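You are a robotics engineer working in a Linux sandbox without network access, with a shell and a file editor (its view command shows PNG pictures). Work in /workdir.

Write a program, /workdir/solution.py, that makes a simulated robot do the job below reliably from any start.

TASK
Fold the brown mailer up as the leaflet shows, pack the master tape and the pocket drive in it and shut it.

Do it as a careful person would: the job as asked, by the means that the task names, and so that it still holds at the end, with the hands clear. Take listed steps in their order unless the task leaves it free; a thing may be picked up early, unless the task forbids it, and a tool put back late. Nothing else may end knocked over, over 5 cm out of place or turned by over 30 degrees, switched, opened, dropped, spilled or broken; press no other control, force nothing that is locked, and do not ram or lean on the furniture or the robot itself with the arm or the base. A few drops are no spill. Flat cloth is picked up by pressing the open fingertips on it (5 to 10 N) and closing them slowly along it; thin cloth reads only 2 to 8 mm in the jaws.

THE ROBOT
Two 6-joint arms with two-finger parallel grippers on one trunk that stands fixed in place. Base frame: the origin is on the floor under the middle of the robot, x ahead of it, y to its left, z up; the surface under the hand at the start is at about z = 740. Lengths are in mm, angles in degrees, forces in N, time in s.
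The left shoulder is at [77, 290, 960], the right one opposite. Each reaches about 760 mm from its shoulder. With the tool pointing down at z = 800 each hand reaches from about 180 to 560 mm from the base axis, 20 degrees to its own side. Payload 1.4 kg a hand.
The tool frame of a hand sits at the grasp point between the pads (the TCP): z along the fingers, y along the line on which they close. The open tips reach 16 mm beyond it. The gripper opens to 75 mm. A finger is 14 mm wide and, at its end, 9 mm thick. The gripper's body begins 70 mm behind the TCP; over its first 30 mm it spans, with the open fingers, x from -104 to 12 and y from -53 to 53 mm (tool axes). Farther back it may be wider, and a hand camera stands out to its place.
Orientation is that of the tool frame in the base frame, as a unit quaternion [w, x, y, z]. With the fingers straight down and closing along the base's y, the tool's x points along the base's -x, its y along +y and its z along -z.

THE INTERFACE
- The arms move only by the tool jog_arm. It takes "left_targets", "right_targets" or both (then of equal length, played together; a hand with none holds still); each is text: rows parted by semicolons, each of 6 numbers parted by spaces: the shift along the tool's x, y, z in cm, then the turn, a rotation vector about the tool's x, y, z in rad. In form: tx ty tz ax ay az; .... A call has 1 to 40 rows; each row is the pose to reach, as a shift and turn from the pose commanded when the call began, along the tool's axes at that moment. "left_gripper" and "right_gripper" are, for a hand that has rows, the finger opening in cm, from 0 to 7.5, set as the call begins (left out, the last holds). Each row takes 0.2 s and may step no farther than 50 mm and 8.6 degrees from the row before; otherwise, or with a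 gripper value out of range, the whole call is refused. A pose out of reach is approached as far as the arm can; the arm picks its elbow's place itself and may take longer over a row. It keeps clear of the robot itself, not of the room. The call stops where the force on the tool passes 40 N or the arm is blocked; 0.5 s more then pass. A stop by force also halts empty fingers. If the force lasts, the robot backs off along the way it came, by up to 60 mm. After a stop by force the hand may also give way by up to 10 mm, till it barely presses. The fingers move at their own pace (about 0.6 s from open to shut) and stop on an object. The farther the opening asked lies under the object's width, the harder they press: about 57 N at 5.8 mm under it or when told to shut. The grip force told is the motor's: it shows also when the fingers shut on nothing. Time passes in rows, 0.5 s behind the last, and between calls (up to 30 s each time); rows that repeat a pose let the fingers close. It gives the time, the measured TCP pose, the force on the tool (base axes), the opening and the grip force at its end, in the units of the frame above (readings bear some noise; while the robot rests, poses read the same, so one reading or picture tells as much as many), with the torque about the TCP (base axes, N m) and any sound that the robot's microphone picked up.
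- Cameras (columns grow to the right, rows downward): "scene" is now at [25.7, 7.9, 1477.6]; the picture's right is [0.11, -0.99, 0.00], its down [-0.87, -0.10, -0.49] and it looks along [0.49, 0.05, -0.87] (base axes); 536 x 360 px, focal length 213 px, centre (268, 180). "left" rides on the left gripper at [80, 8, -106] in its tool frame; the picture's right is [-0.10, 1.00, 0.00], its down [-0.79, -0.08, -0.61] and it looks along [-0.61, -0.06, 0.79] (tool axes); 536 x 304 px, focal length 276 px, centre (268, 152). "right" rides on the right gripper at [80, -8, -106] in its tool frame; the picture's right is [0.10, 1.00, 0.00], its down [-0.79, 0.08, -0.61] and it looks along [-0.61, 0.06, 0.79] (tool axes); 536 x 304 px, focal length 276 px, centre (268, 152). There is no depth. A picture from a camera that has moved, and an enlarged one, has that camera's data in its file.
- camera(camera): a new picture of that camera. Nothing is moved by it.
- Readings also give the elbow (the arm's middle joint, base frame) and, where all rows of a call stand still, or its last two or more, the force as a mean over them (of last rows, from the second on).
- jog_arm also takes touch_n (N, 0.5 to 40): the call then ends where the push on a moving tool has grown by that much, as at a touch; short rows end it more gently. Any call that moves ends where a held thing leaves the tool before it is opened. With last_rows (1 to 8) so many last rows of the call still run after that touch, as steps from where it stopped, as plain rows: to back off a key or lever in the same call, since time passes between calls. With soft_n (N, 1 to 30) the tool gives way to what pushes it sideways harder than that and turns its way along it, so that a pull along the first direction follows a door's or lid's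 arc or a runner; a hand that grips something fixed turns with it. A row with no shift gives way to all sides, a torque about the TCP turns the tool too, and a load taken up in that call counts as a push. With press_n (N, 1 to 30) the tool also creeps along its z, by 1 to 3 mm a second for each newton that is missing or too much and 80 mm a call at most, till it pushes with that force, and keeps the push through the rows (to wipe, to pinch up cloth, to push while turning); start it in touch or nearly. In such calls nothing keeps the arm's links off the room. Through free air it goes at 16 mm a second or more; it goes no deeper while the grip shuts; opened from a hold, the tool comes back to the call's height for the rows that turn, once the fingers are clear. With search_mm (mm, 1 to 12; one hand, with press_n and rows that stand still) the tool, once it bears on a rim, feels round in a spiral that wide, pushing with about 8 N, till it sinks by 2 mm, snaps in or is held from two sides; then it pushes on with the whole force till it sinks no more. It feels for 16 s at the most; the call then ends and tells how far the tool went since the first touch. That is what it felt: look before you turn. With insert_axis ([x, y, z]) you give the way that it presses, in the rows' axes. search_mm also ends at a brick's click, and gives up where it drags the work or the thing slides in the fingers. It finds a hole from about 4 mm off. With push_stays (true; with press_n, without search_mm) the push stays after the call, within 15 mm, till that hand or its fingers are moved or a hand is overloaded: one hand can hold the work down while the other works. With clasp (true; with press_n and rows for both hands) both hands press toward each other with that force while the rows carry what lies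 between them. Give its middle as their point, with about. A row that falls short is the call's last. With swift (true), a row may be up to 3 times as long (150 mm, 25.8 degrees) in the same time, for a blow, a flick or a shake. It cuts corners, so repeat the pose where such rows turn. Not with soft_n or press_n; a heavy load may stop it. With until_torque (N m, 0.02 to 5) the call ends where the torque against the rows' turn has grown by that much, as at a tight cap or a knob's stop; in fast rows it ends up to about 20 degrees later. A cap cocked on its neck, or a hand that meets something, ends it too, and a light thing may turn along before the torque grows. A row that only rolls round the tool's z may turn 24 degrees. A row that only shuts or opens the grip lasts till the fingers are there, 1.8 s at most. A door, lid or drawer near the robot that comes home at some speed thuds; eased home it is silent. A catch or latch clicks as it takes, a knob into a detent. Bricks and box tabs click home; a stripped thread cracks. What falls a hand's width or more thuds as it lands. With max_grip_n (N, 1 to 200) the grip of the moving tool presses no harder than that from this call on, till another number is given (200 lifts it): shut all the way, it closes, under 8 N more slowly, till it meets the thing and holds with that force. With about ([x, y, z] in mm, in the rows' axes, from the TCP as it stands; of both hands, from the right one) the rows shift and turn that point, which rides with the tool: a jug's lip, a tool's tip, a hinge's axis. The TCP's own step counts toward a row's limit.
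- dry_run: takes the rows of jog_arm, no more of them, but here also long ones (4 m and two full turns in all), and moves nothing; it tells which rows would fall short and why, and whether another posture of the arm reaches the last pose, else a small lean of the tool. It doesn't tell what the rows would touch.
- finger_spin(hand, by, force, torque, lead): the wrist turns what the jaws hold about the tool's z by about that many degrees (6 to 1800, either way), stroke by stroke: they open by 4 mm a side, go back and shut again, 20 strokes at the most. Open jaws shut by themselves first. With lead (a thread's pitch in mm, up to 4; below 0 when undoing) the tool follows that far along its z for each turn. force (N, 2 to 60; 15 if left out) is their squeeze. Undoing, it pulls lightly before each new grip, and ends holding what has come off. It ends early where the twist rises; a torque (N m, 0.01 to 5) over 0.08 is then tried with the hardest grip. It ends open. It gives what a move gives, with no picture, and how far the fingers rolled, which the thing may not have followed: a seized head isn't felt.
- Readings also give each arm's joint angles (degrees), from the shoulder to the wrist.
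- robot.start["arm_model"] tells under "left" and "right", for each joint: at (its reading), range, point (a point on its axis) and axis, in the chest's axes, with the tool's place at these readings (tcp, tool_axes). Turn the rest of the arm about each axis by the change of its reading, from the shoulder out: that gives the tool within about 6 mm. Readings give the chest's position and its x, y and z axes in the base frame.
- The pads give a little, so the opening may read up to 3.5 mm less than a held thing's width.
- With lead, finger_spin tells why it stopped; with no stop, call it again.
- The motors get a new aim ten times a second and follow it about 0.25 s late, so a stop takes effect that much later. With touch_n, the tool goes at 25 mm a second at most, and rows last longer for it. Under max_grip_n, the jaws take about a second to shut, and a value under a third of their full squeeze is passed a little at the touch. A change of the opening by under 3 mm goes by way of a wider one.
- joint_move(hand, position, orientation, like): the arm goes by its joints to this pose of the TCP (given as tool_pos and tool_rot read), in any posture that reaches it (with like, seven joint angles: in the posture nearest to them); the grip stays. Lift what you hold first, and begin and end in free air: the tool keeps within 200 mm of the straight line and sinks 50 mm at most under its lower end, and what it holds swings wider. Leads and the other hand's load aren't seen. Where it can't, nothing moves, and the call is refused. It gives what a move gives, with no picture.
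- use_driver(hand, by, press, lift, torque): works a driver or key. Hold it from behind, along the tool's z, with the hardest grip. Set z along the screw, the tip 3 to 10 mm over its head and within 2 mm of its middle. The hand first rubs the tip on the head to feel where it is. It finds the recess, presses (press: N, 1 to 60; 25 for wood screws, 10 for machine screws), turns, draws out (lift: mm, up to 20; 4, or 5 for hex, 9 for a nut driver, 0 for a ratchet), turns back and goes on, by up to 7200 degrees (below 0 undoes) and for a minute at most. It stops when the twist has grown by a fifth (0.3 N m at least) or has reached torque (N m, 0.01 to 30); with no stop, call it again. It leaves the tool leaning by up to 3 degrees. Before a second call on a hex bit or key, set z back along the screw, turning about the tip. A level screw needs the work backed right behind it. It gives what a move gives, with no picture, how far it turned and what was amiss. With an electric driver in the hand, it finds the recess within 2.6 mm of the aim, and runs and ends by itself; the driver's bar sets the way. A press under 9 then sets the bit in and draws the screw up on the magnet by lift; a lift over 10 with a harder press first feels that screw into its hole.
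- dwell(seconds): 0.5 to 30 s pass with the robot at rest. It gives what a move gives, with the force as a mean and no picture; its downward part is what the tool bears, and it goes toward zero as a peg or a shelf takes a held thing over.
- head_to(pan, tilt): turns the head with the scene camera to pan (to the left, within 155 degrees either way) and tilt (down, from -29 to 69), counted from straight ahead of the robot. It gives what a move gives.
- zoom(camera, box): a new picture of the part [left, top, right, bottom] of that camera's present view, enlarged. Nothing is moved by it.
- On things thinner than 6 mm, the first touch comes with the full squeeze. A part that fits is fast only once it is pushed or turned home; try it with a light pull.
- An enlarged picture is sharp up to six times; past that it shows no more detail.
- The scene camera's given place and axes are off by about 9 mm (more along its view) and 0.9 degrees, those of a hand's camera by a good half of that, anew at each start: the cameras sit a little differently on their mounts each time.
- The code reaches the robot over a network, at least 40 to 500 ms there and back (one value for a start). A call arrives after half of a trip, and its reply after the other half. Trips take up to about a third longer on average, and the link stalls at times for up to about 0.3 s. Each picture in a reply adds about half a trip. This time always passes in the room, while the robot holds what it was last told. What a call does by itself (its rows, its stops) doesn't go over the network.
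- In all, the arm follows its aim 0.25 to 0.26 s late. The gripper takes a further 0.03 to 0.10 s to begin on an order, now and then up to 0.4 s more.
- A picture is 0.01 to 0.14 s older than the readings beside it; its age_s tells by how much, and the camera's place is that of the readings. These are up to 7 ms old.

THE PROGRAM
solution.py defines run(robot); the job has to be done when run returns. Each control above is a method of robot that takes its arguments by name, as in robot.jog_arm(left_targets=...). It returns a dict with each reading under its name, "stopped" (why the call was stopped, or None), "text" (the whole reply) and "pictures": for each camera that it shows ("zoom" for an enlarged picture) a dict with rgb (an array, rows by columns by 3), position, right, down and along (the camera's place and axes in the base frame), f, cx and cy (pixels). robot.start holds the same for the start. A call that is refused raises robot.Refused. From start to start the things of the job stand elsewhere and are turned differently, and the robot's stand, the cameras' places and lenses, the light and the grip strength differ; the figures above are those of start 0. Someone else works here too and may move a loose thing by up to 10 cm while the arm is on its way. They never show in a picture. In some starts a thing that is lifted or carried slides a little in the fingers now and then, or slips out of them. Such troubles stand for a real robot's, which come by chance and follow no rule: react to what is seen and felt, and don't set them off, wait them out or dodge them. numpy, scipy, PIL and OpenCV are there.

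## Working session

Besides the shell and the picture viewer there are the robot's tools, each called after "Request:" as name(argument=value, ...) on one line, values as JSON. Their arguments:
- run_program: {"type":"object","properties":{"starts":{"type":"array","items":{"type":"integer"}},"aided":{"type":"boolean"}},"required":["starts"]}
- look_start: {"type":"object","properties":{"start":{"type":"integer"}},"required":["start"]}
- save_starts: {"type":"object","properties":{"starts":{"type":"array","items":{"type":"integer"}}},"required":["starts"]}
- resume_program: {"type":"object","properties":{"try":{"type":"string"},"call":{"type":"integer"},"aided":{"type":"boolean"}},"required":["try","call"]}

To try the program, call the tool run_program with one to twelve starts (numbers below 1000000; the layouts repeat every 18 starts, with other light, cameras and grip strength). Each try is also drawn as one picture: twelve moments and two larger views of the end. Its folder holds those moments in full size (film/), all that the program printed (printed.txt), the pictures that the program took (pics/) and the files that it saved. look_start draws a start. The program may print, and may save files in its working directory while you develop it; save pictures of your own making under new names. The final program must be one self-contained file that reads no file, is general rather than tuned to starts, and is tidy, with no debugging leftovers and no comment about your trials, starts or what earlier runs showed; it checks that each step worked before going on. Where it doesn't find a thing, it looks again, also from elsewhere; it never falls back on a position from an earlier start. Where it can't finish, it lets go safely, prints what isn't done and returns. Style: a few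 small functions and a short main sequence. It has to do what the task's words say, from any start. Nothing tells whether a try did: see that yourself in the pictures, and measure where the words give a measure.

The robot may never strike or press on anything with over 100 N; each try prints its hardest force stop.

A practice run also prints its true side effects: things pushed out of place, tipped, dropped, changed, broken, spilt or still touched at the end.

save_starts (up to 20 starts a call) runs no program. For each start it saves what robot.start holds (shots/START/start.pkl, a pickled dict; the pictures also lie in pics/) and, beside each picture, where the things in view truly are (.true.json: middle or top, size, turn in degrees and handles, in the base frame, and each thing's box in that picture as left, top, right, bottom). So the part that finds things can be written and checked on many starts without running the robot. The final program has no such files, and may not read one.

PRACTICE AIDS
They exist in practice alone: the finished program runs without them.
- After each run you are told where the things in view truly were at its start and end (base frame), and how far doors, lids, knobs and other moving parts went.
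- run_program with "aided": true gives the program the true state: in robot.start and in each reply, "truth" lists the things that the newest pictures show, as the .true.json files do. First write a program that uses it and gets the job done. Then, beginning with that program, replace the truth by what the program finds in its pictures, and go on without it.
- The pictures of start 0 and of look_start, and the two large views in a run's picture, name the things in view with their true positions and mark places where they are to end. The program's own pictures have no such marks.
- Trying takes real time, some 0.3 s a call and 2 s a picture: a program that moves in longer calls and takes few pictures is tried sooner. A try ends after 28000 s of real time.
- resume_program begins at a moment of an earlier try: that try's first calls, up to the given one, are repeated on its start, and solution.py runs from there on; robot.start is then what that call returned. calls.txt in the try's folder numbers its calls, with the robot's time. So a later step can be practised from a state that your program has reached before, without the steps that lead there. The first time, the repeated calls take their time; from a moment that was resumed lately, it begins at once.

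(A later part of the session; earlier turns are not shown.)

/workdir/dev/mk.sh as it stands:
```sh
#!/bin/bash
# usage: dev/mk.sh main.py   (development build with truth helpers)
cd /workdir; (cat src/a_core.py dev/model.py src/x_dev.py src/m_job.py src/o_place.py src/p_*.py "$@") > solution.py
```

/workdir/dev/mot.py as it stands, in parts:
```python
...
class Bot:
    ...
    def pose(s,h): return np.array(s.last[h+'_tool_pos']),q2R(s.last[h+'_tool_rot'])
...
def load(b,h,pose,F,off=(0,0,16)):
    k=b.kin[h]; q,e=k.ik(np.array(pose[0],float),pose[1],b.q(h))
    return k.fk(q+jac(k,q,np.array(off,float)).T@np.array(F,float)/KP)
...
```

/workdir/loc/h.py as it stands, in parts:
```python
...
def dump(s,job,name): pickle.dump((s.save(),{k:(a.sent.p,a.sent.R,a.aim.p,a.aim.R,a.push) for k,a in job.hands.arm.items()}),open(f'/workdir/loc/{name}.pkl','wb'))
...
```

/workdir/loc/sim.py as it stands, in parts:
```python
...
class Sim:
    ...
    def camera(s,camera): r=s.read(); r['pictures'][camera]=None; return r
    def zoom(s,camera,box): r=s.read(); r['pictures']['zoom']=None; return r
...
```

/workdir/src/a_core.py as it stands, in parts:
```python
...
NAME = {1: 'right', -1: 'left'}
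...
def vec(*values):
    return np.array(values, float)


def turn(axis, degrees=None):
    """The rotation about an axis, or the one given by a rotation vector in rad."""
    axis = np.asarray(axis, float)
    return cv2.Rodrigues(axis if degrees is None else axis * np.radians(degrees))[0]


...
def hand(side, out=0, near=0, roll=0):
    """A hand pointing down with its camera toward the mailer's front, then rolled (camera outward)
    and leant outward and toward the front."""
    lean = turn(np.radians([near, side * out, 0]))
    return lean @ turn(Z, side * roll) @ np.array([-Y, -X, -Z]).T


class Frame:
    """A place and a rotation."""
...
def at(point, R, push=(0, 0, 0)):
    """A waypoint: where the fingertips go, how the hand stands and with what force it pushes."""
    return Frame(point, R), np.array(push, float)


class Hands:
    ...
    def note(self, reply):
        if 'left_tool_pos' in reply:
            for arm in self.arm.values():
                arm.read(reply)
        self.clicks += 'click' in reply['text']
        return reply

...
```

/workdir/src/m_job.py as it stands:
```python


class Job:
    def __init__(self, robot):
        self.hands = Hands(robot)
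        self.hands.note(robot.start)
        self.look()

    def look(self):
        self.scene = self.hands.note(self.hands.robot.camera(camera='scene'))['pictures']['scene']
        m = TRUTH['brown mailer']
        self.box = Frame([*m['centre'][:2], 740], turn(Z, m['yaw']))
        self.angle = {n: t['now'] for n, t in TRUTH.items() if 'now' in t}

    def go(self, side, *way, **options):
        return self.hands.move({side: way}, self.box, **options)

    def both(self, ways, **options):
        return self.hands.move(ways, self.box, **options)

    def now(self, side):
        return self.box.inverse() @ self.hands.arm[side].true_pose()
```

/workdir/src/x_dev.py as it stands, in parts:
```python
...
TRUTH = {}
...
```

Request:
run_program(starts=[12], aided=true)

```text
start 12: the program ran to its end; ended at 124 s after 61 calls; force stops 0; side effects: none; picture: runs/020_start12/film.png
truly, at the start (base frame, mm): brown mailer middle [378.0, 2.0, 741.0], turned -80.0 degrees; master tape middle [363.0, -278.0, 748.0], turned -73.0 degrees; brown mailer inside top [382.0, 3.0, 743.0], turned -80.0 degrees; pocket drive middle [552.0, -222.0, 748.0], turned 9.0 degrees; brown mailer left outer wall middle [358.0, 114.0, 741.0], turned to -0.0 degrees (shut 90.0, open 0.0); brown mailer left front ear middle [280.0, 89.0, 741.0], turned to -0.0 degrees (shut 90.0, open 0.0); brown mailer left wall top middle [352.0, 148.0, 741.0], turned to -0.0 degrees (shut 90.0, open 0.0); brown mailer left inner wall middle [346.0, 180.0, 741.0], turned to -0.0 degrees (shut 90.0, open 0.0); brown mailer front wall middle [298.0, -12.0, 741.0], turned to 0.0 degrees (shut 90.0, open 0.0); brown mailer left back ear middle [439.0, 117.0, 741.0],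 turned to 0.0 degrees (shut 90.0, open 0.0); brown mailer back wall middle [459.0, 17.0, 741.0], turned to -0.0 degrees (shut 90.0, open 0.0); brown mailer right inner wall middle [410.0, -176.0, 741.0], turned to -0.0 degrees (shut 90.0, open 0.0); brown mailer right front ear middle [317.0, -113.0, 741.0], turned to -0.0 degrees (shut 90.0, open 0.0); brown mailer right wall top middle [404.0, -143.0, 741.0], turned to -0.0 degrees (shut 90.0, open 0.0); brown mailer right outer wall middle [398.0, -110.0, 741.0], turned to -0.0 degrees (shut 90.0, open 0.0); brown mailer left lid wing middle [521.0, 124.0, 741.0], turned to 0.0 degrees (shut 90.0, open 0.0)
truly, at the end (base frame, mm): brown mailer middle [370.0, -6.0, 741.0], turned -82.0 degrees; master tape middle [363.0, -278.0, 748.0], turned -73.0 degrees; brown mailer inside top [374.0, -5.0, 743.0], turned -82.0 degrees; pocket drive middle [552.0, -222.0, 748.0], turned 9.0 degrees; brown mailer left inner wall middle [346.0, 174.0, 743.0], turned to 0.5 degrees (shut 90.0, open 0.0); brown mailer left wall top middle [351.0, 141.0, 742.0], turned to -0.4 degrees (shut 90.0, open 0.0); brown mailer right inner wall middle [394.0, -185.0, 742.0], turned to 0.2 degrees (shut 90.0, open 0.0); brown mailer right wall top middle [390.0, -152.0, 742.0], turned to 0.1 degrees (shut 90.0, open 0.0); brown mailer left outer wall middle [355.0, 107.0, 742.0], turned to 0.7 degrees (shut 90.0, open 0.0); brown mailer right front ear middle [304.0, -118.0, 742.0], turned to 0.2 degrees (shut 90.0, open 0.0); brown mailer left back ear middle [424.0, 105.0, 766.0], turned to -1.5 degrees (shut 90.0, open 0.0); brown mailer right outer wall middle [385.0, -119.0, 742.0], turned to 0.0 degrees (shut 90.0, open 0.0);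 brown mailer left lid wing middle [468.0, 102.0, 835.0], turned to 0.0 degrees (shut 90.0, open 0.0); brown mailer left front ear middle [277.0, 85.0, 742.0], turned to 1.3 degrees (shut 90.0, open 0.0); brown mailer right back ear middle [451.0, -98.0, 766.0], turned to -1.3 degrees (shut 90.0, open 0.0); brown mailer right lid wing middle [492.0, -85.0, 836.0], turned to 1.2 degrees (shut 90.0, open 0.0)
truly, parts that move: brown mailer left outer wall turns from 90 (shut) to 0 (open) degrees: -0 at the start, -0.1 to 0.7 on the way, 0.7 at the end; brown mailer left front ear turns from 90 (shut) to 0 (open) degrees: -0 at the start, -0 to 1.3 on the way, 1.3 at the end; brown mailer left wall top turns from 90 (shut) to 0 (open) degrees: -0 at the start, -0.6 to -0 on the way, -0.4 at the end; brown mailer left inner wall turns from 90 (shut) to 0 (open) degrees: -0 at the start, -0 to 0.6 on the way, 0.5 at the end; brown mailer front wall turns from 90 (shut) to 0 (open) degrees: 0 at the start, 0 to 0.4 on the way, 0 at the end; brown mailer left back ear turns from 90 (shut) to 0 (open) degrees: 0 at the start, -1.5 to 0.3 on the way, -1.5 at the end; brown mailer back wall turns from 90 (shut) to 0 (open) degrees: -0 at the start, -0 to 65 on the way, 57.9 at the end; brown mailer right inner wall turns from 90 (shut) to 0 (open) degrees: -0 at the start, -0 to 0.2 on the way, 0.2 at the end
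dragged      t=12 box [323.   0. 741.] -86.0/0  tip [ 59.2 -40.4   3.9] F [-0.2 -3.3 -5.2] op 0.3
dragged      t=12 box [323.   0. 741.] -86.0/0  tip [-63.2 -12.   10.4] F [ 0.7 -2.8 -6.5] op 0.0
off          t=14 box [322.   0. 742.] -86.0/0 
dragged      t=20 box [313.   1. 741.] -88.0/0  tip [63.8 25.6  3.8] F [ 0.7 -3.1 -4.8] op 0.3
dragged      t=20 box [313.   1. 741.] -88.0/0  tip [-57.9  36.5  11. ] F [ 0.4 -2.5 -6. ] op 0.0
off          t=22 box [313.   1. 742.] -88.0/0 
down         t=36 box [313.   0. 741.] -88.0/0 bw=0.0 tip [ 94.2 212.5   2.2] F [-0.8  0.2 -1. ] op 0.3
touch        t=39 box [313.   0. 741.] -88.0/0 bw=0.0 tip [ 95.  200.9   2. ] F [ 0.1 -4.9 -2.6] op 0.3
lift         t=43 box [313.   0. 741.] -88.0/0 bw=12.5 l=-1.3 rlw=-1.2 tip [103.3  83.4 116.4] F [ 0.4 -0.8  1.1] op 0.3
over         t=61 box [309.   1. 742.] -89.0/0 bw=14.2 l=9.5 rlw=7.3 rbe=-0.8 rfe=0.0 tip [ 91.6 -46.1  80.6] F [ 0.1 -0.2 -2.1] op 0.3
rest         t=65 box [309.   1. 742.] -89.0/0 bw=65.0 l=1.1 rlw=1.4 rbe=-1.4 rfe=0.0 tip [ 93.3 128.3 151.6] F [ 0.5 -0.3  1.6] op 0.3
back         t=71 box [309.   1. 742.] -89.0/0 bw=65.0 l=1.1 tf=-0.6 rlw=1.4 llw=0.0 rbe=-1.4 lbe=-1.4
dragged      t=79 box [357.   0. 741.] -87.0/0  tip [68.8 60.1  3.6] F [-1.4  3.2 -7.6] op 0.3
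dragged      t=79 box [357.   0. 741.] -87.0/0  tip [-66.   58.   12.8] F [ 2.2  3.4 -8. ] op 0.0
off          t=81 box [358.   0. 741.] -87.0/0 
down         t=93 box [360.  -2. 741.] -87.0/0 fw=0.0 tip [  25.2 -125.3    1. ] F [-0.9  0.3 -1.9] op 0.3
touch        t=96 box [360.  -2. 741.] -87.0/0 fw=0.1 tip [  24.8 -114.     2.1] F [ 0.5  7.5 -1.5] op 0.3
lift         t=99 box [364.  -1. 741.] -85.0/0 fw=0.0 l=-0.2 rlw=1.3 tip [ 22.8 -37.3  61.6] F [ 0.6 -0.8  1.2] op 0.3
over         t=116 box [371.  -6. 741.] -83.0/0 fw=0.0 l=-0.2 rlw=1.3 rbe=-1.3 rfe=0.2 tip [ 52.5 -12.9  26.5] F [-0.4 -0.1 -0.4] op 0.3
rest         t=119 box [370.  -6. 741.] -83.0/0 fw=0.0 l=-0.2 rlw=1.3 rbe=-1.3 rfe=0.2 tip [ 47.8 -91.1  77.3] F [ 0.9 -0.5  1.7] op 0.3
front        t=122 box [370.  -6. 741.] -82.0/0 fw=0.0 bw=57.9 rfe=0.2 lfe=1.3
```

View /workdir/runs/020_start12/film.png

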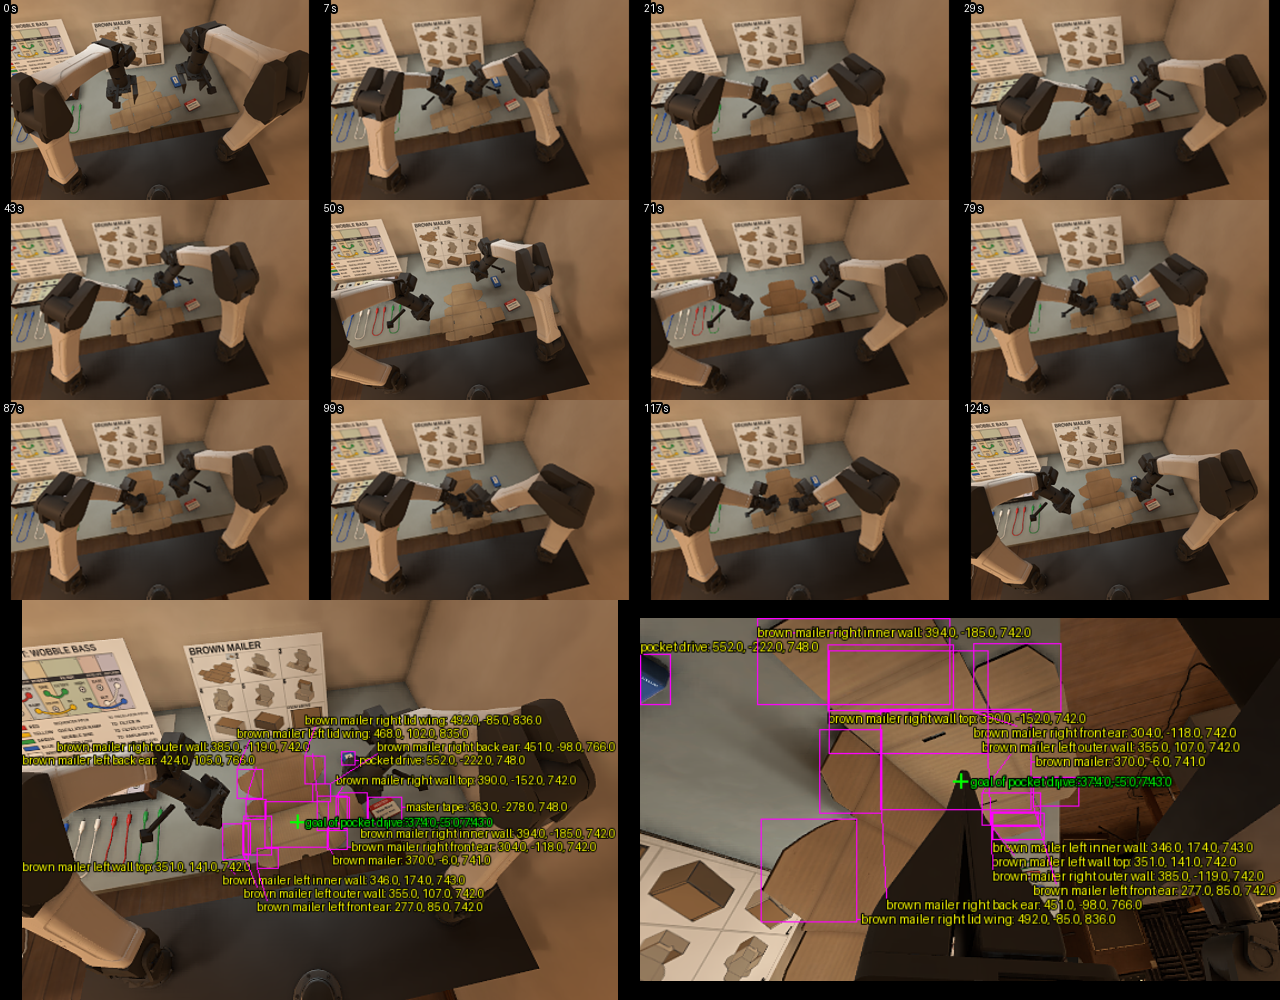

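```bash
cd /workdir; ls runs/020_start12 runs/020_start12/*/; cat runs/020_start12/calls.txt | cut -c1-150
```

```text
runs/020_start12:
calls.txt
film
film.png
pics
printed.txt
solution.py

runs/020_start12/film/:
00_0s.png
01_7s.png
02_21s.png
03_29s.png
04_43s.png
05_50s.png
06_71s.png
07_79s.png
08_87s.png
09_99s.png
10_117s.png
11_124s.png

runs/020_start12/pics/:
000_left.json
000_left.png
000_right.json
000_right.png
000_scene.json
000_scene.png
001_scene.json
001_scene.png
009_scene.json
009_scene.png
015_scene.json
015_scene.png
017_zoom.json
017_zoom.png
032_scene.json
032_scene.png
044_scene.json
044_scene.png
045_zoom.json
045_zoom.png
051_scene.json
051_scene.png
066_scene.json
066_scene.png
076_scene.json
076_scene.png
077_zoom.json
077_zoom.png
1 0.2 s camera
2 4.2 s jog_arm
3 6.8 s jog_arm
4 8.2 s jog_arm
5 11.5 s jog_arm
6 13.7 s jog_arm
7 14.0 s camera
8 16.0 s jog_arm
9 17.3 s jog_arm
10 20.4 s jog_arm
11 22.5 s jog_arm
12 22.9 s camera
13 25.2 s jog_arm
14 25.6 s zoom
15 28.8 s jog_arm
16 30.1 s jog_arm
17 32.2 s jog_arm
18 35.1 s jog_arm
19 36.5 s jog_arm
20 37.9 s jog_arm
21 39.0 s jog_arm
22 42.6 s jog_arm
23 45.6 s jog_arm
24 49.1 s jog_arm
25 49.5 s camera
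26 52.6 s jog_arm
27 54.0 s jog_arm
28 56.1 s jog_arm
29 57.6 s jog_arm
30 61.2 s jog_arm
31 64.8 s jog_arm
32 66.7 s jog_arm
33 71.0 s jog_arm
34 71.3 s camera
35 71.9 s zoom
36 74.5 s jog_arm
37 75.8 s jog_arm
38 79.0 s jog_arm
39 81.0 s jog_arm
40 81.3 s camera
41 83.7 s jog_arm
42 85.6 s jog_arm
43 86.9 s jog_arm
44 89.0 s jog_arm
45 91.7 s jog_arm
46 93.1 s jog_arm
47 94.4 s jog_arm
48 95.5 s jog_arm
49 98.7 s jog_arm
50 101.3 s jog_arm
51 103.6 s jog_arm
52 103.9 s camera
53 106.3 s jog_arm
54 107.6 s jog_arm
55 109.7 s jog_arm
56 111.3 s jog_arm
57 116.3 s jog_arm
58 118.9 s jog_arm
59 122.4 s jog_arm
60 122.8 s camera
61 123.3 s zoom
```

```bash
cd /workdir; cat dev/sheet.py; python3 -c "
import cv2,numpy as np
f=['04_43s','05_50s','06_71s','09_99s']
ims=[cv2.imread('runs/020_start12/film/%s.png'%x) for x in f]
print(ims[0].shape)
h,w=ims[0].shape[:2]
ims=[cv2.resize(i[int(h*.1):int(h*.8),int(w*.2):int(w*.8)],None,fx=640/(w*.6),fy=640/(w*.6),interpolation=cv2.INTER_CUBIC) for i in ims]
cv2.imwrite('pics/s.png',np.vstack([np.hstack(ims[:2]),np.hstack(ims[2:])]))"
```

```text
import sys,glob
from PIL import Image,ImageDraw
def sheet(fs,out,cols=3,sc=1.0):
    ims=[Image.open(f).convert('RGB') for f in fs]
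    w=int(max(i.width for i in ims)*sc);h=int(max(i.height for i in ims)*sc)
    W=Image.new('RGB',(w*cols,h*((len(ims)+cols-1)//cols)))
    for i,(im,f) in enumerate(zip(ims,fs)):
        im=im.resize((int(im.width*sc),int(im.height*sc)),Image.LANCZOS); ImageDraw.Draw(im).text((3,3),f.split('/')[-1],fill=(255,255,0))
        W.paste(im,((i%cols)*w,(i//cols)*h))
    W.save(out)
if __name__=='__main__':
    run=sorted(glob.glob(f'/workdir/runs/{sys.argv[1]}*'))[-1]
    pat=sys.argv[2] if len(sys.argv)>2 else ''
    fs=[f for f in sorted(glob.glob(run+'/pics/*.png')) if pat in f.split('/')[-1] and not f.split('/')[-1].startswith('000')]
    a=int(sys.argv[3]) if len(sys.argv)>3 else 0; b=int(sys.argv[4]) if len(sys.argv)>4 else 999
    sheet(fs[a:b],'/workdir/pics/s.png',int(sys.argv[5]) if len(sys.argv)>5 else 3,float(sys.argv[6]) if len(sys.argv)>6 else 1); print(len(fs))
(400, 640, 3)
```

View /workdir/pics/s.png

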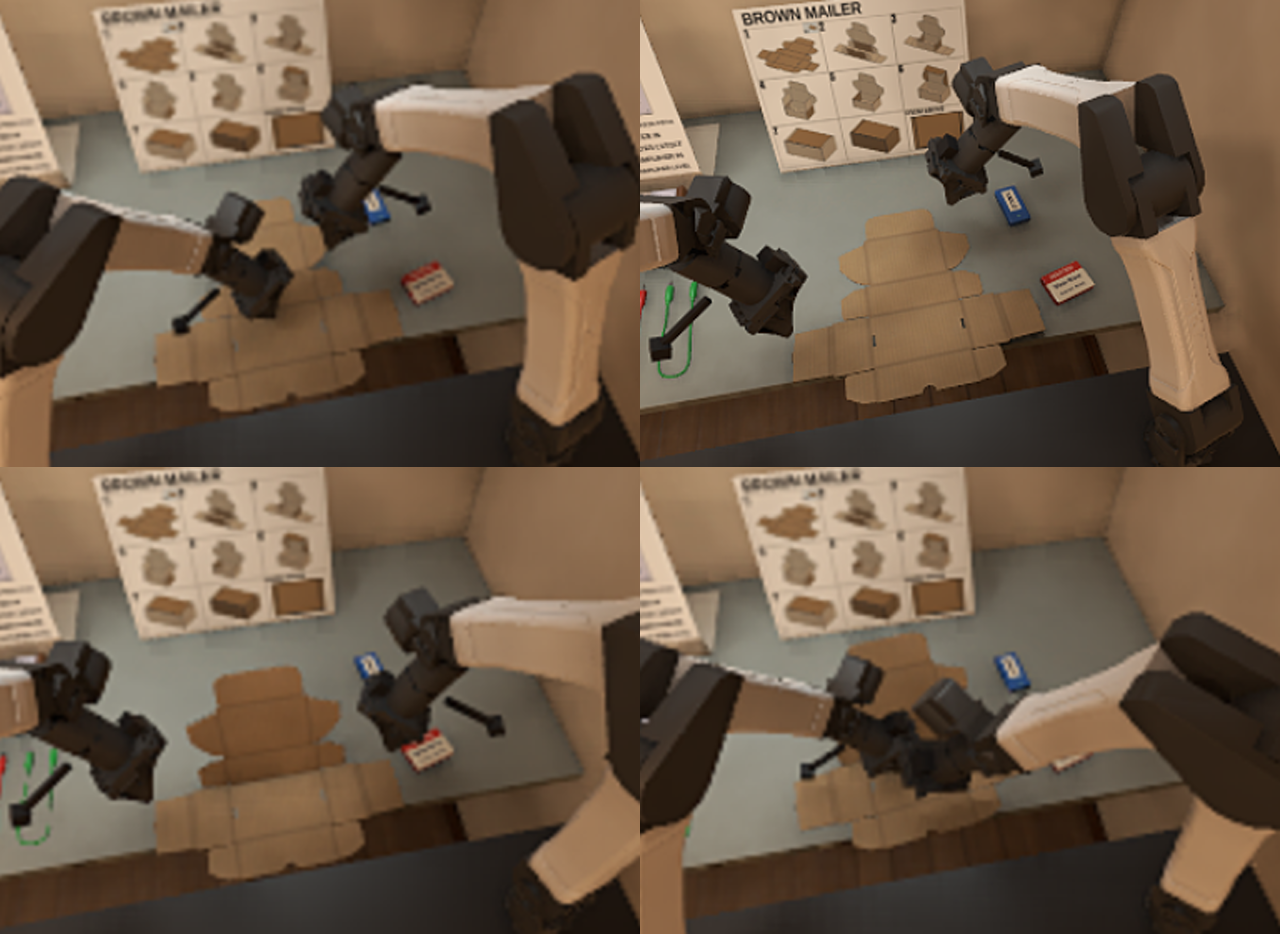

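```bash
cd /workdir; python3 -c "
import cv2,numpy as np,glob
ims=[]
for i in range(18):
    f=sorted(glob.glob(f'shots/{i}/pics/*scene.png'))[0]; im=cv2.imread(f)[40:300,90:450]; im=im.copy(); cv2.putText(im,str(i),(3,15),0,.6,(0,255,255),2); ims.append(im)
ims+=[ims[0]*0]*2
cv2.imwrite('pics/s.png',np.vstack([np.hstack(ims[i:i+5]) for i in range(0,20,5)]))
ims=[]
for i in range(18):
    f=sorted(glob.glob(f'shots/{i}/pics/*right.png'))[0]; im=cv2.resize(cv2.imread(f),(357,203),interpolation=cv2.INTER_AREA); cv2.putText(im,str(i),(3,15),0,.6,(0,255,255),2); ims.append(im)
ims+=[ims[0]*0]*2
cv2.imwrite('pics/s2.png',np.vstack([np.hstack(ims[i:i+5]) for i in range(0,20,5)]))
"; ls shots/0 shots/0/pics; cat shots/0/pics/000_right.json; cat dev/true_poses.json | head -c 900
```

```text
shots/0:
pics
start.pkl

shots/0/pics:
000_left.json
000_left.png
000_left.true.json
000_right.json
000_right.png
000_right.true.json
000_scene.json
000_scene.png
000_scene.true.json
{"position": [230.0, -133.3, 1061.4], "right": [-0.0975, 0.9952, 0.0049], "down": [0.7867, 0.074, 0.6128], "along": [0.6096, 0.0638, -0.7901], "f": 276.2, "cx": 268.0, "cy": 152.0, "age_s": 0.02}[[475.7440996486274, 82.98276938864741, -15.586955835231183], [296.2678934832918, 112.92561635718256, 177.83911126793552], [424.67060669031355, 170.38548094167538, -146.19629374114527], [310.6611279116389, 95.60023547892737, 53.71589365870635], [279.57153080653177, 91.5930700425466, -73.35474507340952], [426.37126385894203, 33.77151920054927, -124.44901699215187], [357.10414296169625, 152.58251601517506, -126.42764575807442], [436.1469430531079, 99.24397324694895, 4.355937886404232], [328.0266468502496, -67.64442429985786, -125.54618450569906], [417.38125733585645, 42.72140398725752, -104.16222935966867], [430.24042927416906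, 67.76457576151006, -70.26720839970955], [358.0361661125371, 8.875387570030266, -102.51154722652863], [378.0906749245212, 2.200551487076215, -79.73029173988468], [320.1299163181875, -24.906651299932935, -100.7952903177542], [363.4478948968227, 100.5077085948048, 27.5
```

View /workdir/pics/s.png

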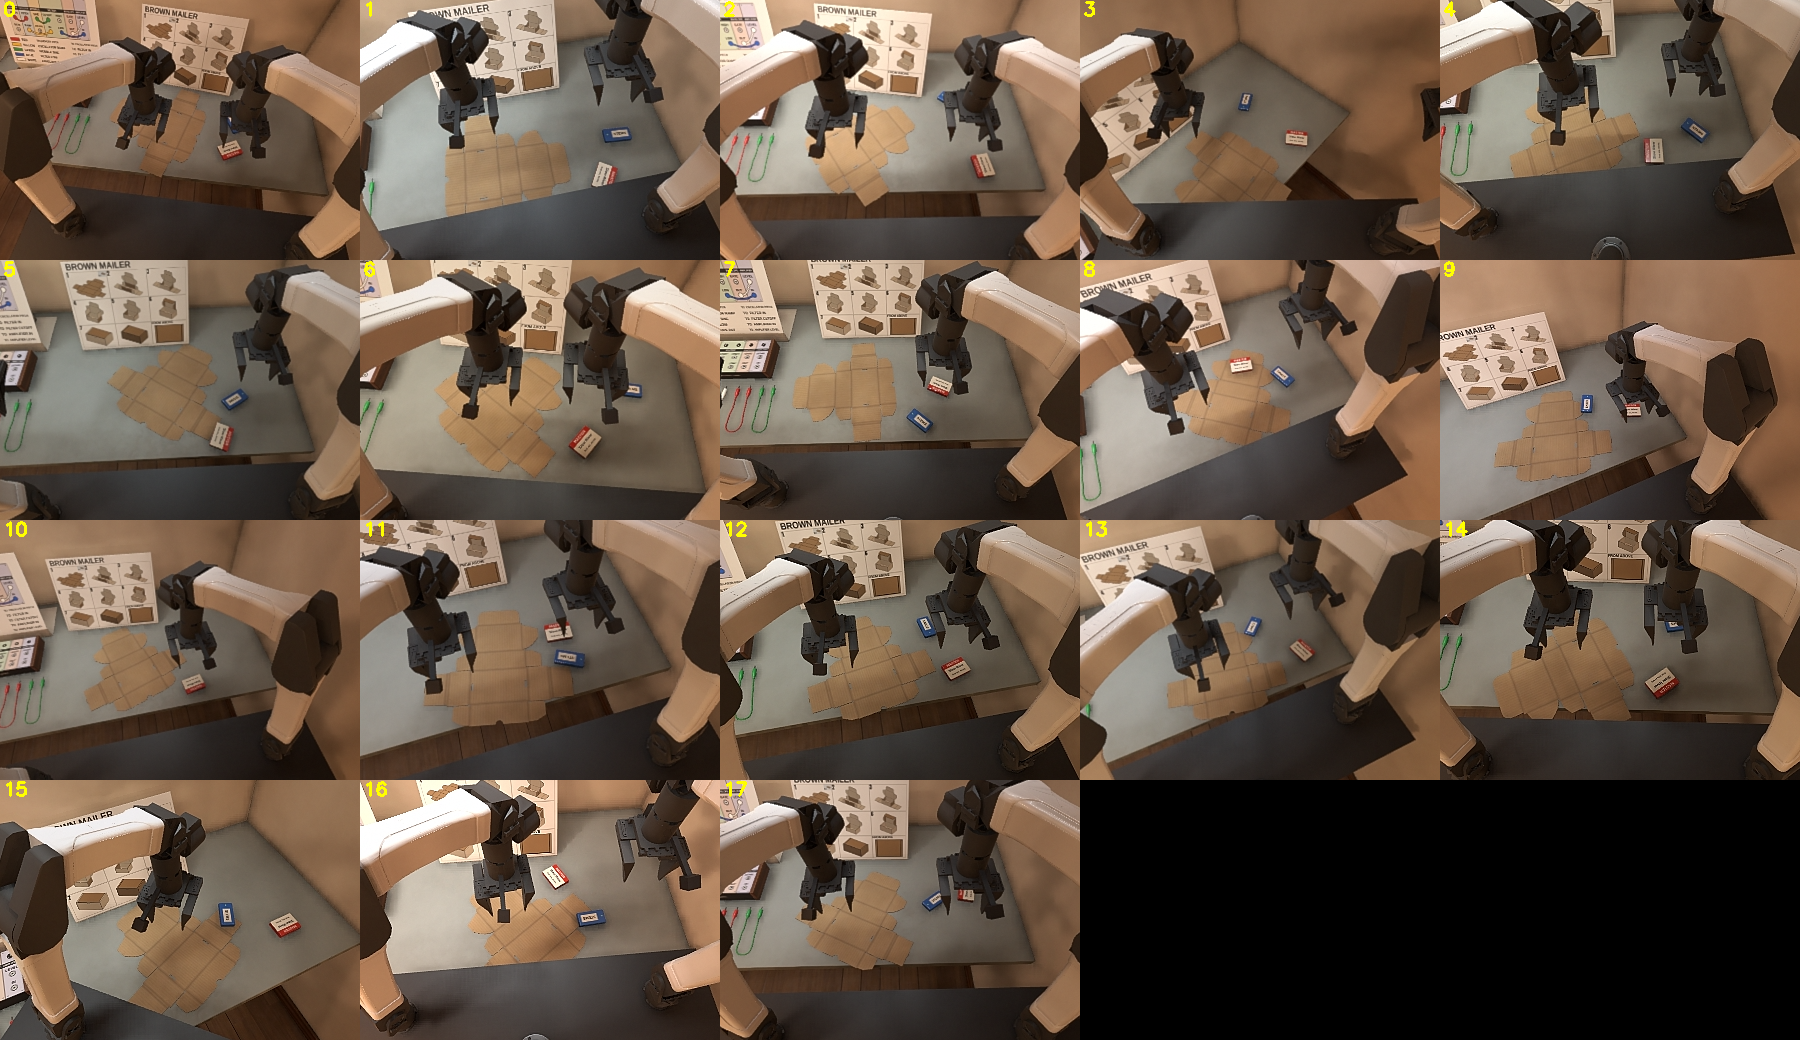

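View /workdir/pics/s2.png

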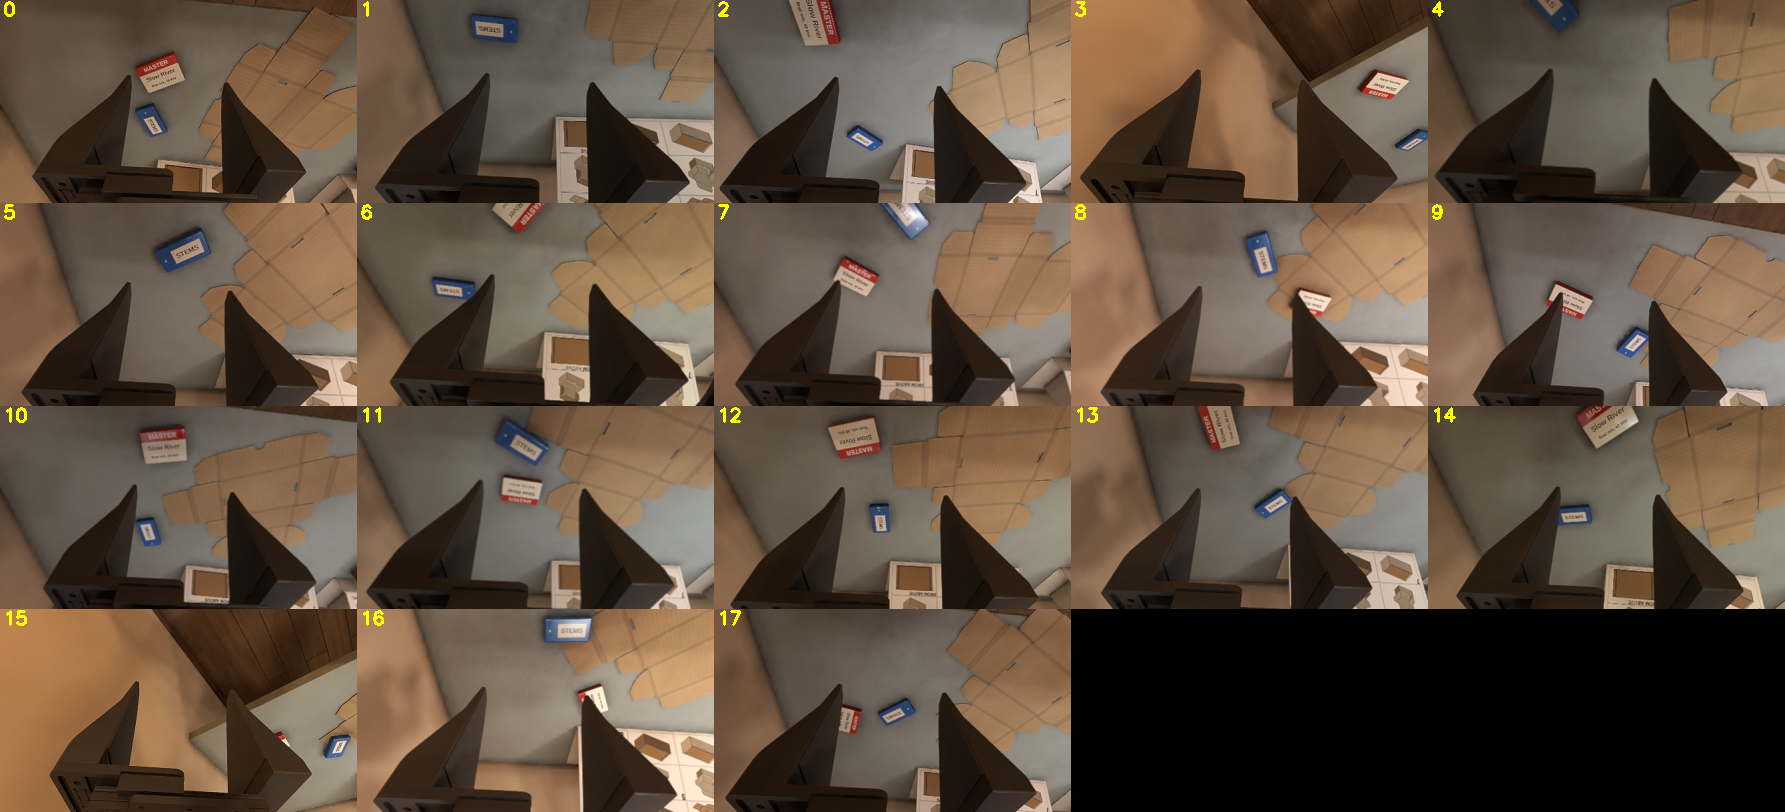

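```bash
cd /workdir; cat > dev/m2.py <<'E'
import pickle
def run(robot):
    job = Job(robot); true = job.box
    job.box = Frame((390, 20, 740), turn(Z, -90))
    data = []
    def grab(side, tag, cam=True):
        a = job.hands.arm[side]
        pic = job.hands.note(robot.camera(camera=a.name))['pictures'][a.name] if cam else None
        data.append(dict(side=side, tag=tag, pic=pic, q=a.q.copy(), p=a.pose.p, R=a.pose.R, sp=a.sent.p, sR=a.sent.R, op=a.opening, box=TRUTH['brown mailer']))
    job.both({s: [at((s * 200, -40, 200), hand(s, out=10, roll=30))] for s in NAME}, speed=200)
    for s in NAME:
        P = [((60, 0, 110), 0, 0, 0, 75), ((60, 0, 40), 0, 0, 0, 0), ((120, -60, 40), 0, 0, 0, 0), ((60, 0, 40), 0, 0, 0, 0), ((0, 60, 40), 0, 0, 0, 0), ((60, 0, 40), 0, 0, 0, 0),
             ((20, 0, 40), 35, 0, 0, 0), ((20, 0, 40), 33, 0, 85, 0), ((80, -50, 60), 10, 0, 85, 0), ((60, 100, 60), 20, 25, 45, 0), ((60, -30, 50), 0, 30, 0, 75), ((100, 0, 40), -15, 0, 0, 0), ((0, -70, 50), 0, -15, -25, 0)]
        for i, (p, out, near, roll, g) in enumerate(P):
            R = hand(s, out, near, roll); p = vec(*p) * (s, 1, 1)
            job.go(s, at(p, R), speed=200, grip=g); grab(s, 'air%d' % i)
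            if i in (5, 6, 7):
                job.go(s, at(p * (1, 1, 0) + 15 * Z, R), speed=100)
                job.go(s, at(p * (1, 1, 0) - 14 * Z, R), speed=30); grab(s, 'touch%d' % i)
                if i == 6:
                    job.go(s, at(job.now(s).p, R, -26 * Z)); grab(s, 'press%d' % i)
                job.go(s, at(job.now(s).p, R), at(p, R))
        job.go(s, at((s * 200, -40, 200), hand(s, out=10, roll=30)), speed=200)
    job.look()
    h = job.hands.note(robot.zoom(camera='scene', box=[134, 90, 402, 270]))
    pickle.dump((data, job.scene, h['pictures']['zoom'], {k: v for k, v in robot.start.items()}), open('cal.pkl', 'wb'))
E
dev/mk.sh dev/m2.py
```

```text
(no output)
```

Request:
run_program(starts=[12,17,11], aided=true)

```text
start 12: the program ran to its end; ended at 117 s after 86 calls; force stops 0; side effects: none; picture: runs/021_start12/film.png
truly, at the start (base frame, mm): brown mailer middle [378.0, 2.0, 741.0], turned -80.0 degrees; master tape middle [363.0, -278.0, 748.0], turned -73.0 degrees; brown mailer inside top [382.0, 3.0, 743.0], turned -80.0 degrees; pocket drive middle [552.0, -222.0, 748.0], turned 9.0 degrees; brown mailer left outer wall middle [358.0, 114.0, 741.0], turned to -0.0 degrees (shut 90.0, open 0.0); brown mailer left front ear middle [280.0, 89.0, 741.0], turned to -0.0 degrees (shut 90.0, open 0.0); brown mailer left wall top middle [352.0, 148.0, 741.0], turned to -0.0 degrees (shut 90.0, open 0.0); brown mailer left inner wall middle [346.0, 180.0, 741.0], turned to -0.0 degrees (shut 90.0, open 0.0); brown mailer front wall middle [298.0, -12.0, 741.0], turned to 0.0 degrees (shut 90.0, open 0.0); brown mailer left back ear middle [439.0, 117.0, 741.0], turned to 0.0 degrees (shut 90.0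, open 0.0); brown mailer back wall middle [459.0, 17.0, 741.0], turned to -0.0 degrees (shut 90.0, open 0.0); brown mailer right inner wall middle [410.0, -176.0, 741.0], turned to -0.0 degrees (shut 90.0, open 0.0); brown mailer right front ear middle [317.0, -113.0, 741.0], turned to -0.0 degrees (shut 90.0, open 0.0); brown mailer right wall top middle [404.0, -143.0, 741.0], turned to -0.0 degrees (shut 90.0, open 0.0); brown mailer right outer wall middle [398.0, -110.0, 741.0], turned to -0.0 degrees (shut 90.0, open 0.0); brown mailer left lid wing middle [521.0, 124.0, 741.0], turned to 0.0 degrees (shut 90.0, open 0.0)
truly, at the end (base frame, mm): brown mailer middle [382.0, 7.0, 742.0], turned -79.0 degrees; master tape middle [363.0, -278.0, 748.0], turned -73.0 degrees; brown mailer inside top [386.0, 8.0, 743.0], turned -79.0 degrees; pocket drive middle [552.0, -222.0, 748.0], turned 9.0 degrees; brown mailer left inner wall middle [349.0, 185.0, 742.0], turned to -0.0 degrees (shut 90.0, open 0.0); brown mailer right inner wall middle [416.0, -170.0, 742.0], turned to -0.0 degrees (shut 90.0, open 0.0); brown mailer left wall top middle [355.0, 153.0, 742.0], turned to -0.0 degrees (shut 90.0, open 0.0); brown mailer right wall top middle [410.0, -138.0, 742.0], turned to -0.0 degrees (shut 90.0, open 0.0); brown mailer right front ear middle [322.0, -108.0, 742.0], turned to 0.0 degrees (shut 90.0, open 0.0); brown mailer right outer wall middle [404.0, -105.0, 742.0], turned to 0.0 degrees (shut 90.0, open 0.0); brown mailer left outer wall middle [361.0, 119.0, 742.0], turned to 0.0 degrees (shut 90.0, open 0.0); brown mailer left back ear middle [443.0, 123.0, 742.0], turned to 0.0 degrees (shut 90.0, open 0.0); brown mailer left front ear middle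 [284.0, 93.0, 742.0], turned to 0.0 degrees (shut 90.0, open 0.0); brown mailer right back ear middle [481.0, -79.0, 742.0], turned to 0.0 degrees (shut 90.0, open 0.0); brown mailer front wall middle [302.0, -8.0, 742.0], turned to 0.0 degrees (shut 90.0, open 0.0); green synth lead middle [378.0, 412.0, 743.0]
truly, parts that move: brown mailer left outer wall turns from 90 (shut) to 0 (open) degrees: -0 at the start, -0 to -0 on the way, 0 at the end; brown mailer left front ear turns from 90 (shut) to 0 (open) degrees: -0 at the start, -0 to -0 on the way, 0 at the end; brown mailer left wall top turns from 90 (shut) to 0 (open) degrees: -0 at the start, -0 to -0 on the way, -0 at the end; brown mailer left inner wall turns from 90 (shut) to 0 (open) degrees: -0 at the start, -0 to -0 on the way, -0 at the end; brown mailer front wall turns from 90 (shut) to 0 (open) degrees: 0 at the start, 0 to 0 on the way, 0 at the end; brown mailer left back ear turns from 90 (shut) to 0 (open) degrees: 0 at the start, 0 to 0 on the way, 0 at the end; brown mailer back wall turns from 90 (shut) to 0 (open) degrees: -0 at the start, -0 to -0 on the way, 0 at the end; brown mailer right inner wall turns from 90 (shut) to 0 (open) degrees: -0 at the start, -0 to -0 on the way, -0 at the end

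start 17: the program ran to its end; ended at 84 s after 86 calls; force stops 0; side effects: none; picture: runs/021_start17/film.png
truly, at the start (base frame, mm): brown mailer middle [397.0, 154.0, 741.0], turned -116.0 degrees; master tape middle [545.0, -265.0, 748.0], turned -12.0 degrees; brown mailer inside top [400.0, 152.0, 743.0], turned -116.0 degrees; pocket drive middle [508.0, -141.0, 748.0], turned -53.0 degrees; brown mailer front wall middle [324.0, 190.0, 741.0], turned to 0.0 degrees (shut 90.0, open 0.0); brown mailer right front ear middle [279.0, 98.0, 741.0], turned to -0.0 degrees (shut 90.0, open 0.0); brown mailer right outer wall middle [346.0, 52.0, 741.0], turned to -0.0 degrees (shut 90.0, open 0.0); brown mailer left front ear middle [370.0, 282.0, 741.0], turned to -0.0 degrees (shut 90.0, open 0.0); brown mailer back wall middle [470.0, 118.0, 741.0], turned to -0.0 degrees (shut 90.0, open 0.0); brown mailer left outer wall middle [447.0, 256.0, 741.0], turned to -0.0 degrees (shut 90.0, open 0.0); brown mailer right wall top middle [331.0, 22.0, 741.0], turned to -0.0 degrees (shut 90.0, open 0.0); brown mailer right back ear middle [424.0, 27.0, 741.0], turned to 0.0 degrees (shut 90.0, open 0.0); brown mailer left wall top middle [462.0, 287.0, 741.0], turned to -0.0 degrees (shut 90.0, open 0.0); brown mailer left back ear middle [514.0, 210.0, 741.0], turned to 0.0 degrees (shut 90.0, open 0.0); brown mailer right inner wall middle [317.0, -8.0, 741.0], turned to -0.0 degrees (shut 90.0, open 0.0); brown mailer left inner wall middle [477.0, 316.0, 741.0], turned to -0.0 degrees (shut 90.0, open 0.0)
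truly, at the end (base frame, mm): brown mailer middle [398.0, 150.0, 742.0], turned -116.0 degrees; master tape middle [545.0, -265.0, 748.0], turned -12.0 degrees; brown mailer inside top [402.0, 148.0, 743.0], turned -116.0 degrees; pocket drive middle [508.0, -141.0, 748.0], turned -53.0 degrees; brown mailer front wall middle [325.0, 185.0, 742.0], turned to 0.0 degrees (shut 90.0, open 0.0); brown mailer left front ear middle [370.0, 277.0, 742.0], turned to 0.0 degrees (shut 90.0, open 0.0); brown mailer left outer wall middle [447.0, 252.0, 742.0], turned to 0.0 degrees (shut 90.0, open 0.0); brown mailer left wall top middle [462.0, 283.0, 742.0], turned to -0.0 degrees (shut 90.0, open 0.0); brown mailer right front ear middle [282.0, 92.0, 742.0], turned to 0.1 degrees (shut 90.0, open 0.0); brown mailer left inner wall middle [476.0, 313.0, 742.0], turned to -0.0 degrees (shut 90.0, open 0.0); brown mailer back wall middle [473.0, 114.0, 742.0], turned to 0.0 degrees (shut 90.0, open 0.0); brown mailer left back ear middle [515.0, 207.0, 742.0], turned to 0.0 degrees (shut 90.0, open 0.0); brown mailer right outer wall middle [349.0, 47.0, 742.0], turned to -0.0 degrees (shut 90.0, open 0.0); brown mailer right inner wall middle [320.0, -14.0, 742.0], turned to 0.0 degrees (shut 90.0, open 0.0); brown mailer right wall top middle [335.0, 16.0, 742.0], turned to 0.3 degrees (shut 90.0, open 0.0); brown mailer right back ear middle [427.0, 22.0, 742.0], turned to 0.1 degrees (shut 90.0, open 0.0)
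truly, parts that move: brown mailer front wall turns from 90 (shut) to 0 (open) degrees: 0 at the start, 0 to 0 on the way, 0 at the end; brown mailer right front ear turns from 90 (shut) to 0 (open) degrees: -0 at the start, -0 to 0.1 on the way, 0.1 at the end; brown mailer right outer wall turns from 90 (shut) to 0 (open) degrees: -0 at the start, -0 to -0 on the way, -0 at the end; brown mailer left front ear turns from 90 (shut) to 0 (open) degrees: -0 at the start, -0 to -0 on the way, 0 at the end; brown mailer back wall turns from 90 (shut) to 0 (open) degrees: -0 at the start, -0 to 0.1 on the way, 0 at the end; brown mailer left outer wall turns from 90 (shut) to 0 (open) degrees: -0 at the start, -0 to -0 on the way, 0 at the end; brown mailer right wall top turns from 90 (shut) to 0 (open) degrees: -0 at the start, -0 to 0.3 on the way, 0.3 at the end; brown mailer right back ear turns from 90 (shut) to 0 (open) degrees: 0 at the start, 0 to 0.1 on the way, 0.1 at the end

start 11: the program ran to its end; ended at 94 s after 86 calls; force stops 0; side effects: none; picture: runs/021_start11/film.png
truly, at the start (base frame, mm): brown mailer middle [358.0, 9.0, 742.0], turned -103.0 degrees; master tape middle [479.0, -209.0, 748.0], turned -95.0 degrees; brown mailer inside top [362.0, 8.0, 743.0], turned -103.0 degrees; pocket drive middle [378.0, -212.0, 750.0], turned 63.0 degrees; brown mailer left front ear middle [301.0, 126.0, 742.0], turned to -0.0 degrees (shut 90.0, open 0.0); brown mailer left outer wall middle [383.0, 120.0, 742.0], turned to -0.0 degrees (shut 90.0, open 0.0); brown mailer front wall middle [278.0, 27.0, 742.0], turned to -0.0 degrees (shut 90.0, open 0.0); brown mailer left wall top middle [390.0, 153.0, 742.0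], turned to -0.0 degrees (shut 90.0, open 0.0); brown mailer right inner wall middle [319.0, -168.0, 742.0], turned to -0.0 degrees (shut 90.0, open 0.0); brown mailer left inner wall middle [397.0, 185.0, 742.0], turned to -0.0 degrees (shut 90.0, open 0.0); brown mailer right wall top middle [326.0, -135.0, 742.0], turned to -0.0 degrees (shut 90.0, open 0.0); brown mailer left back ear middle [459.0, 92.0, 741.0], turned to 0.0 degrees (shut 90.0, open 0.0); brown mailer right outer wall middle [333.0, -102.0, 742.0], turned to 0.0 degrees (shut 90.0, open 0.0); brown mailer back wall middle [438.0, -9.0, 741.0], turned to 0.0 degrees (shut 90.0, open 0.0); brown mailer right back ear middle [414.0, -109.0, 741.0], turned to 0.0 degrees (shut 90.0, open 0.0); brown mailer right front ear middle [257.0, -74.0, 742.0], turned to -0.0 degrees (shut 90.0, open 0.0)
truly, at the end (base frame, mm): brown mailer middle [361.0, 12.0, 742.0], turned -103.0 degrees; master tape middle [479.0, -209.0, 748.0], turned -95.0 degrees; brown mailer inside top [365.0, 11.0, 743.0], turned -103.0 degrees; pocket drive middle [379.0, -212.0, 750.0], turned 63.0 degrees; brown mailer right inner wall middle [320.0, -165.0, 742.0], turned to -0.0 degrees (shut 90.0, open 0.0); brown mailer right wall top middle [328.0, -133.0, 742.0], turned to 0.0 degrees (shut 90.0, open 0.0); brown mailer left inner wall middle [401.0, 188.0, 742.0], turned to -0.0 degrees (shut 90.0, open 0.0); brown mailer right outer wall middle [335.0, -100.0, 742.0], turned to 0.0 degrees (shut 90.0, open 0.0); brown mailer left wall top middle [394.0, 156.0, 742.0], turned to -0.0 degrees (shut 90.0, open 0.0); brown mailer right back ear middle [416.0, -106.0, 742.0], turned to 0.0 degrees (shut 90.0, open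 0.0); brown mailer left front ear middle [305.0, 129.0, 742.0], turned to 0.0 degrees (shut 90.0, open 0.0); brown mailer left outer wall middle [386.0, 123.0, 742.0], turned to 0.0 degrees (shut 90.0, open 0.0); brown mailer right front ear middle [259.0, -70.0, 742.0], turned to 0.0 degrees (shut 90.0, open 0.0); brown mailer right lid wing middle [498.0, -117.0, 742.0], turned to -0.0 degrees (shut 90.0, open 0.0); brown mailer left back ear middle [462.0, 93.0, 742.0], turned to 0.0 degrees (shut 90.0, open 0.0); brown mailer back wall middle [441.0, -7.0, 741.0], turned to 0.0 degrees (shut 90.0, open 0.0)
truly, parts that move: brown mailer left front ear turns from 90 (shut) to 0 (open) degrees: -0 at the start, -0 to -0 on the way, 0 at the end; brown mailer left outer wall turns from 90 (shut) to 0 (open) degrees: -0 at the start, -0 to -0 on the way, 0 at the end; brown mailer front wall turns from 90 (shut) to 0 (open) degrees: -0 at the start, -0 to -0 on the way, 0 at the end; brown mailer left wall top turns from 90 (shut) to 0 (open) degrees: -0 at the start, -0 to -0 on the way, -0 at the end; brown mailer right inner wall turns from 90 (shut) to 0 (open) degrees: -0 at the start, -0 to -0 on the way, -0 at the end; brown mailer left inner wall turns from 90 (shut) to 0 (open) degrees: -0 at the start, -0 to -0 on the way, -0 at the end; brown mailer right wall top turns from 90 (shut) to 0 (open) degrees: -0 at the start, -0 to -0 on the way, 0 at the end; brown mailer left back ear turns from 90 (shut) to 0 (open) degrees: 0 at the start, 0 to 0 on the way, 0 at the end
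```

```bash
cd /workdir; ls runs/021_start12; python3 -c "
import pickle,cv2,numpy as np
D,sc,zm,st=pickle.load(open('runs/021_start12/cal.pkl','rb'))
ims=[d['pic']['rgb'][...,::-1].copy() for d in D[:17]]
for im,d in zip(ims,D): cv2.putText(im,d['tag'],(3,15),0,.5,(0,255,255),1)
ims=[ims[i] for i in (0,1,6,7,9,10,11,13,14,15,16)]+[cv2.resize(zm['rgb'][...,::-1],(536,304))]
cv2.imwrite('pics/s.png',np.vstack([np.hstack(ims[i:i+3]) for i in range(0,12,3)]))
print({k:v for k,v in zm.items() if k!='rgb'},zm['rgb'].shape); print(st.keys()); print(D[0]['box'])
"
```

```text
cal.pkl
calls.txt
film
film.png
pics
printed.txt
solution.py
{'position': array([  25.2,  -12.5, 1477.8]), 'right': array([-0.174 , -0.9848,  0.    ]), 'down': array([-0.8574,  0.1515, -0.4919]), 'along': array([ 0.4844, -0.0856, -0.8706]), 'f': 487.4, 'cx': 268.0, 'cy': 180.0, 'age_s': 0.046} (360, 536, 3)
dict_keys(['stopped', 'text', 'time_s', 'left_tool_pos', 'left_tool_rot', 'left_contact_force', 'left_wrist_torque', 'left_opening', 'left_grasp_force', 'left_joint angles', 'left_elbow', 'right_tool_pos', 'right_tool_rot', 'right_contact_force', 'right_wrist_torque', 'right_opening', 'right_grasp_force', 'right_joint angles', 'right_elbow', 'chest position', 'chest axes', 'head pan, tilt', 'truth', 'pictures', 'arm_model'])
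{'name': 'brown mailer', 'centre': [378.0, 2.0, 741.0], 'size': [166.0, 103.0, 3.0], 'yaw': -80.0, 'tilt': 0, 'foot_top_z': [740.0, 743.0]}
```

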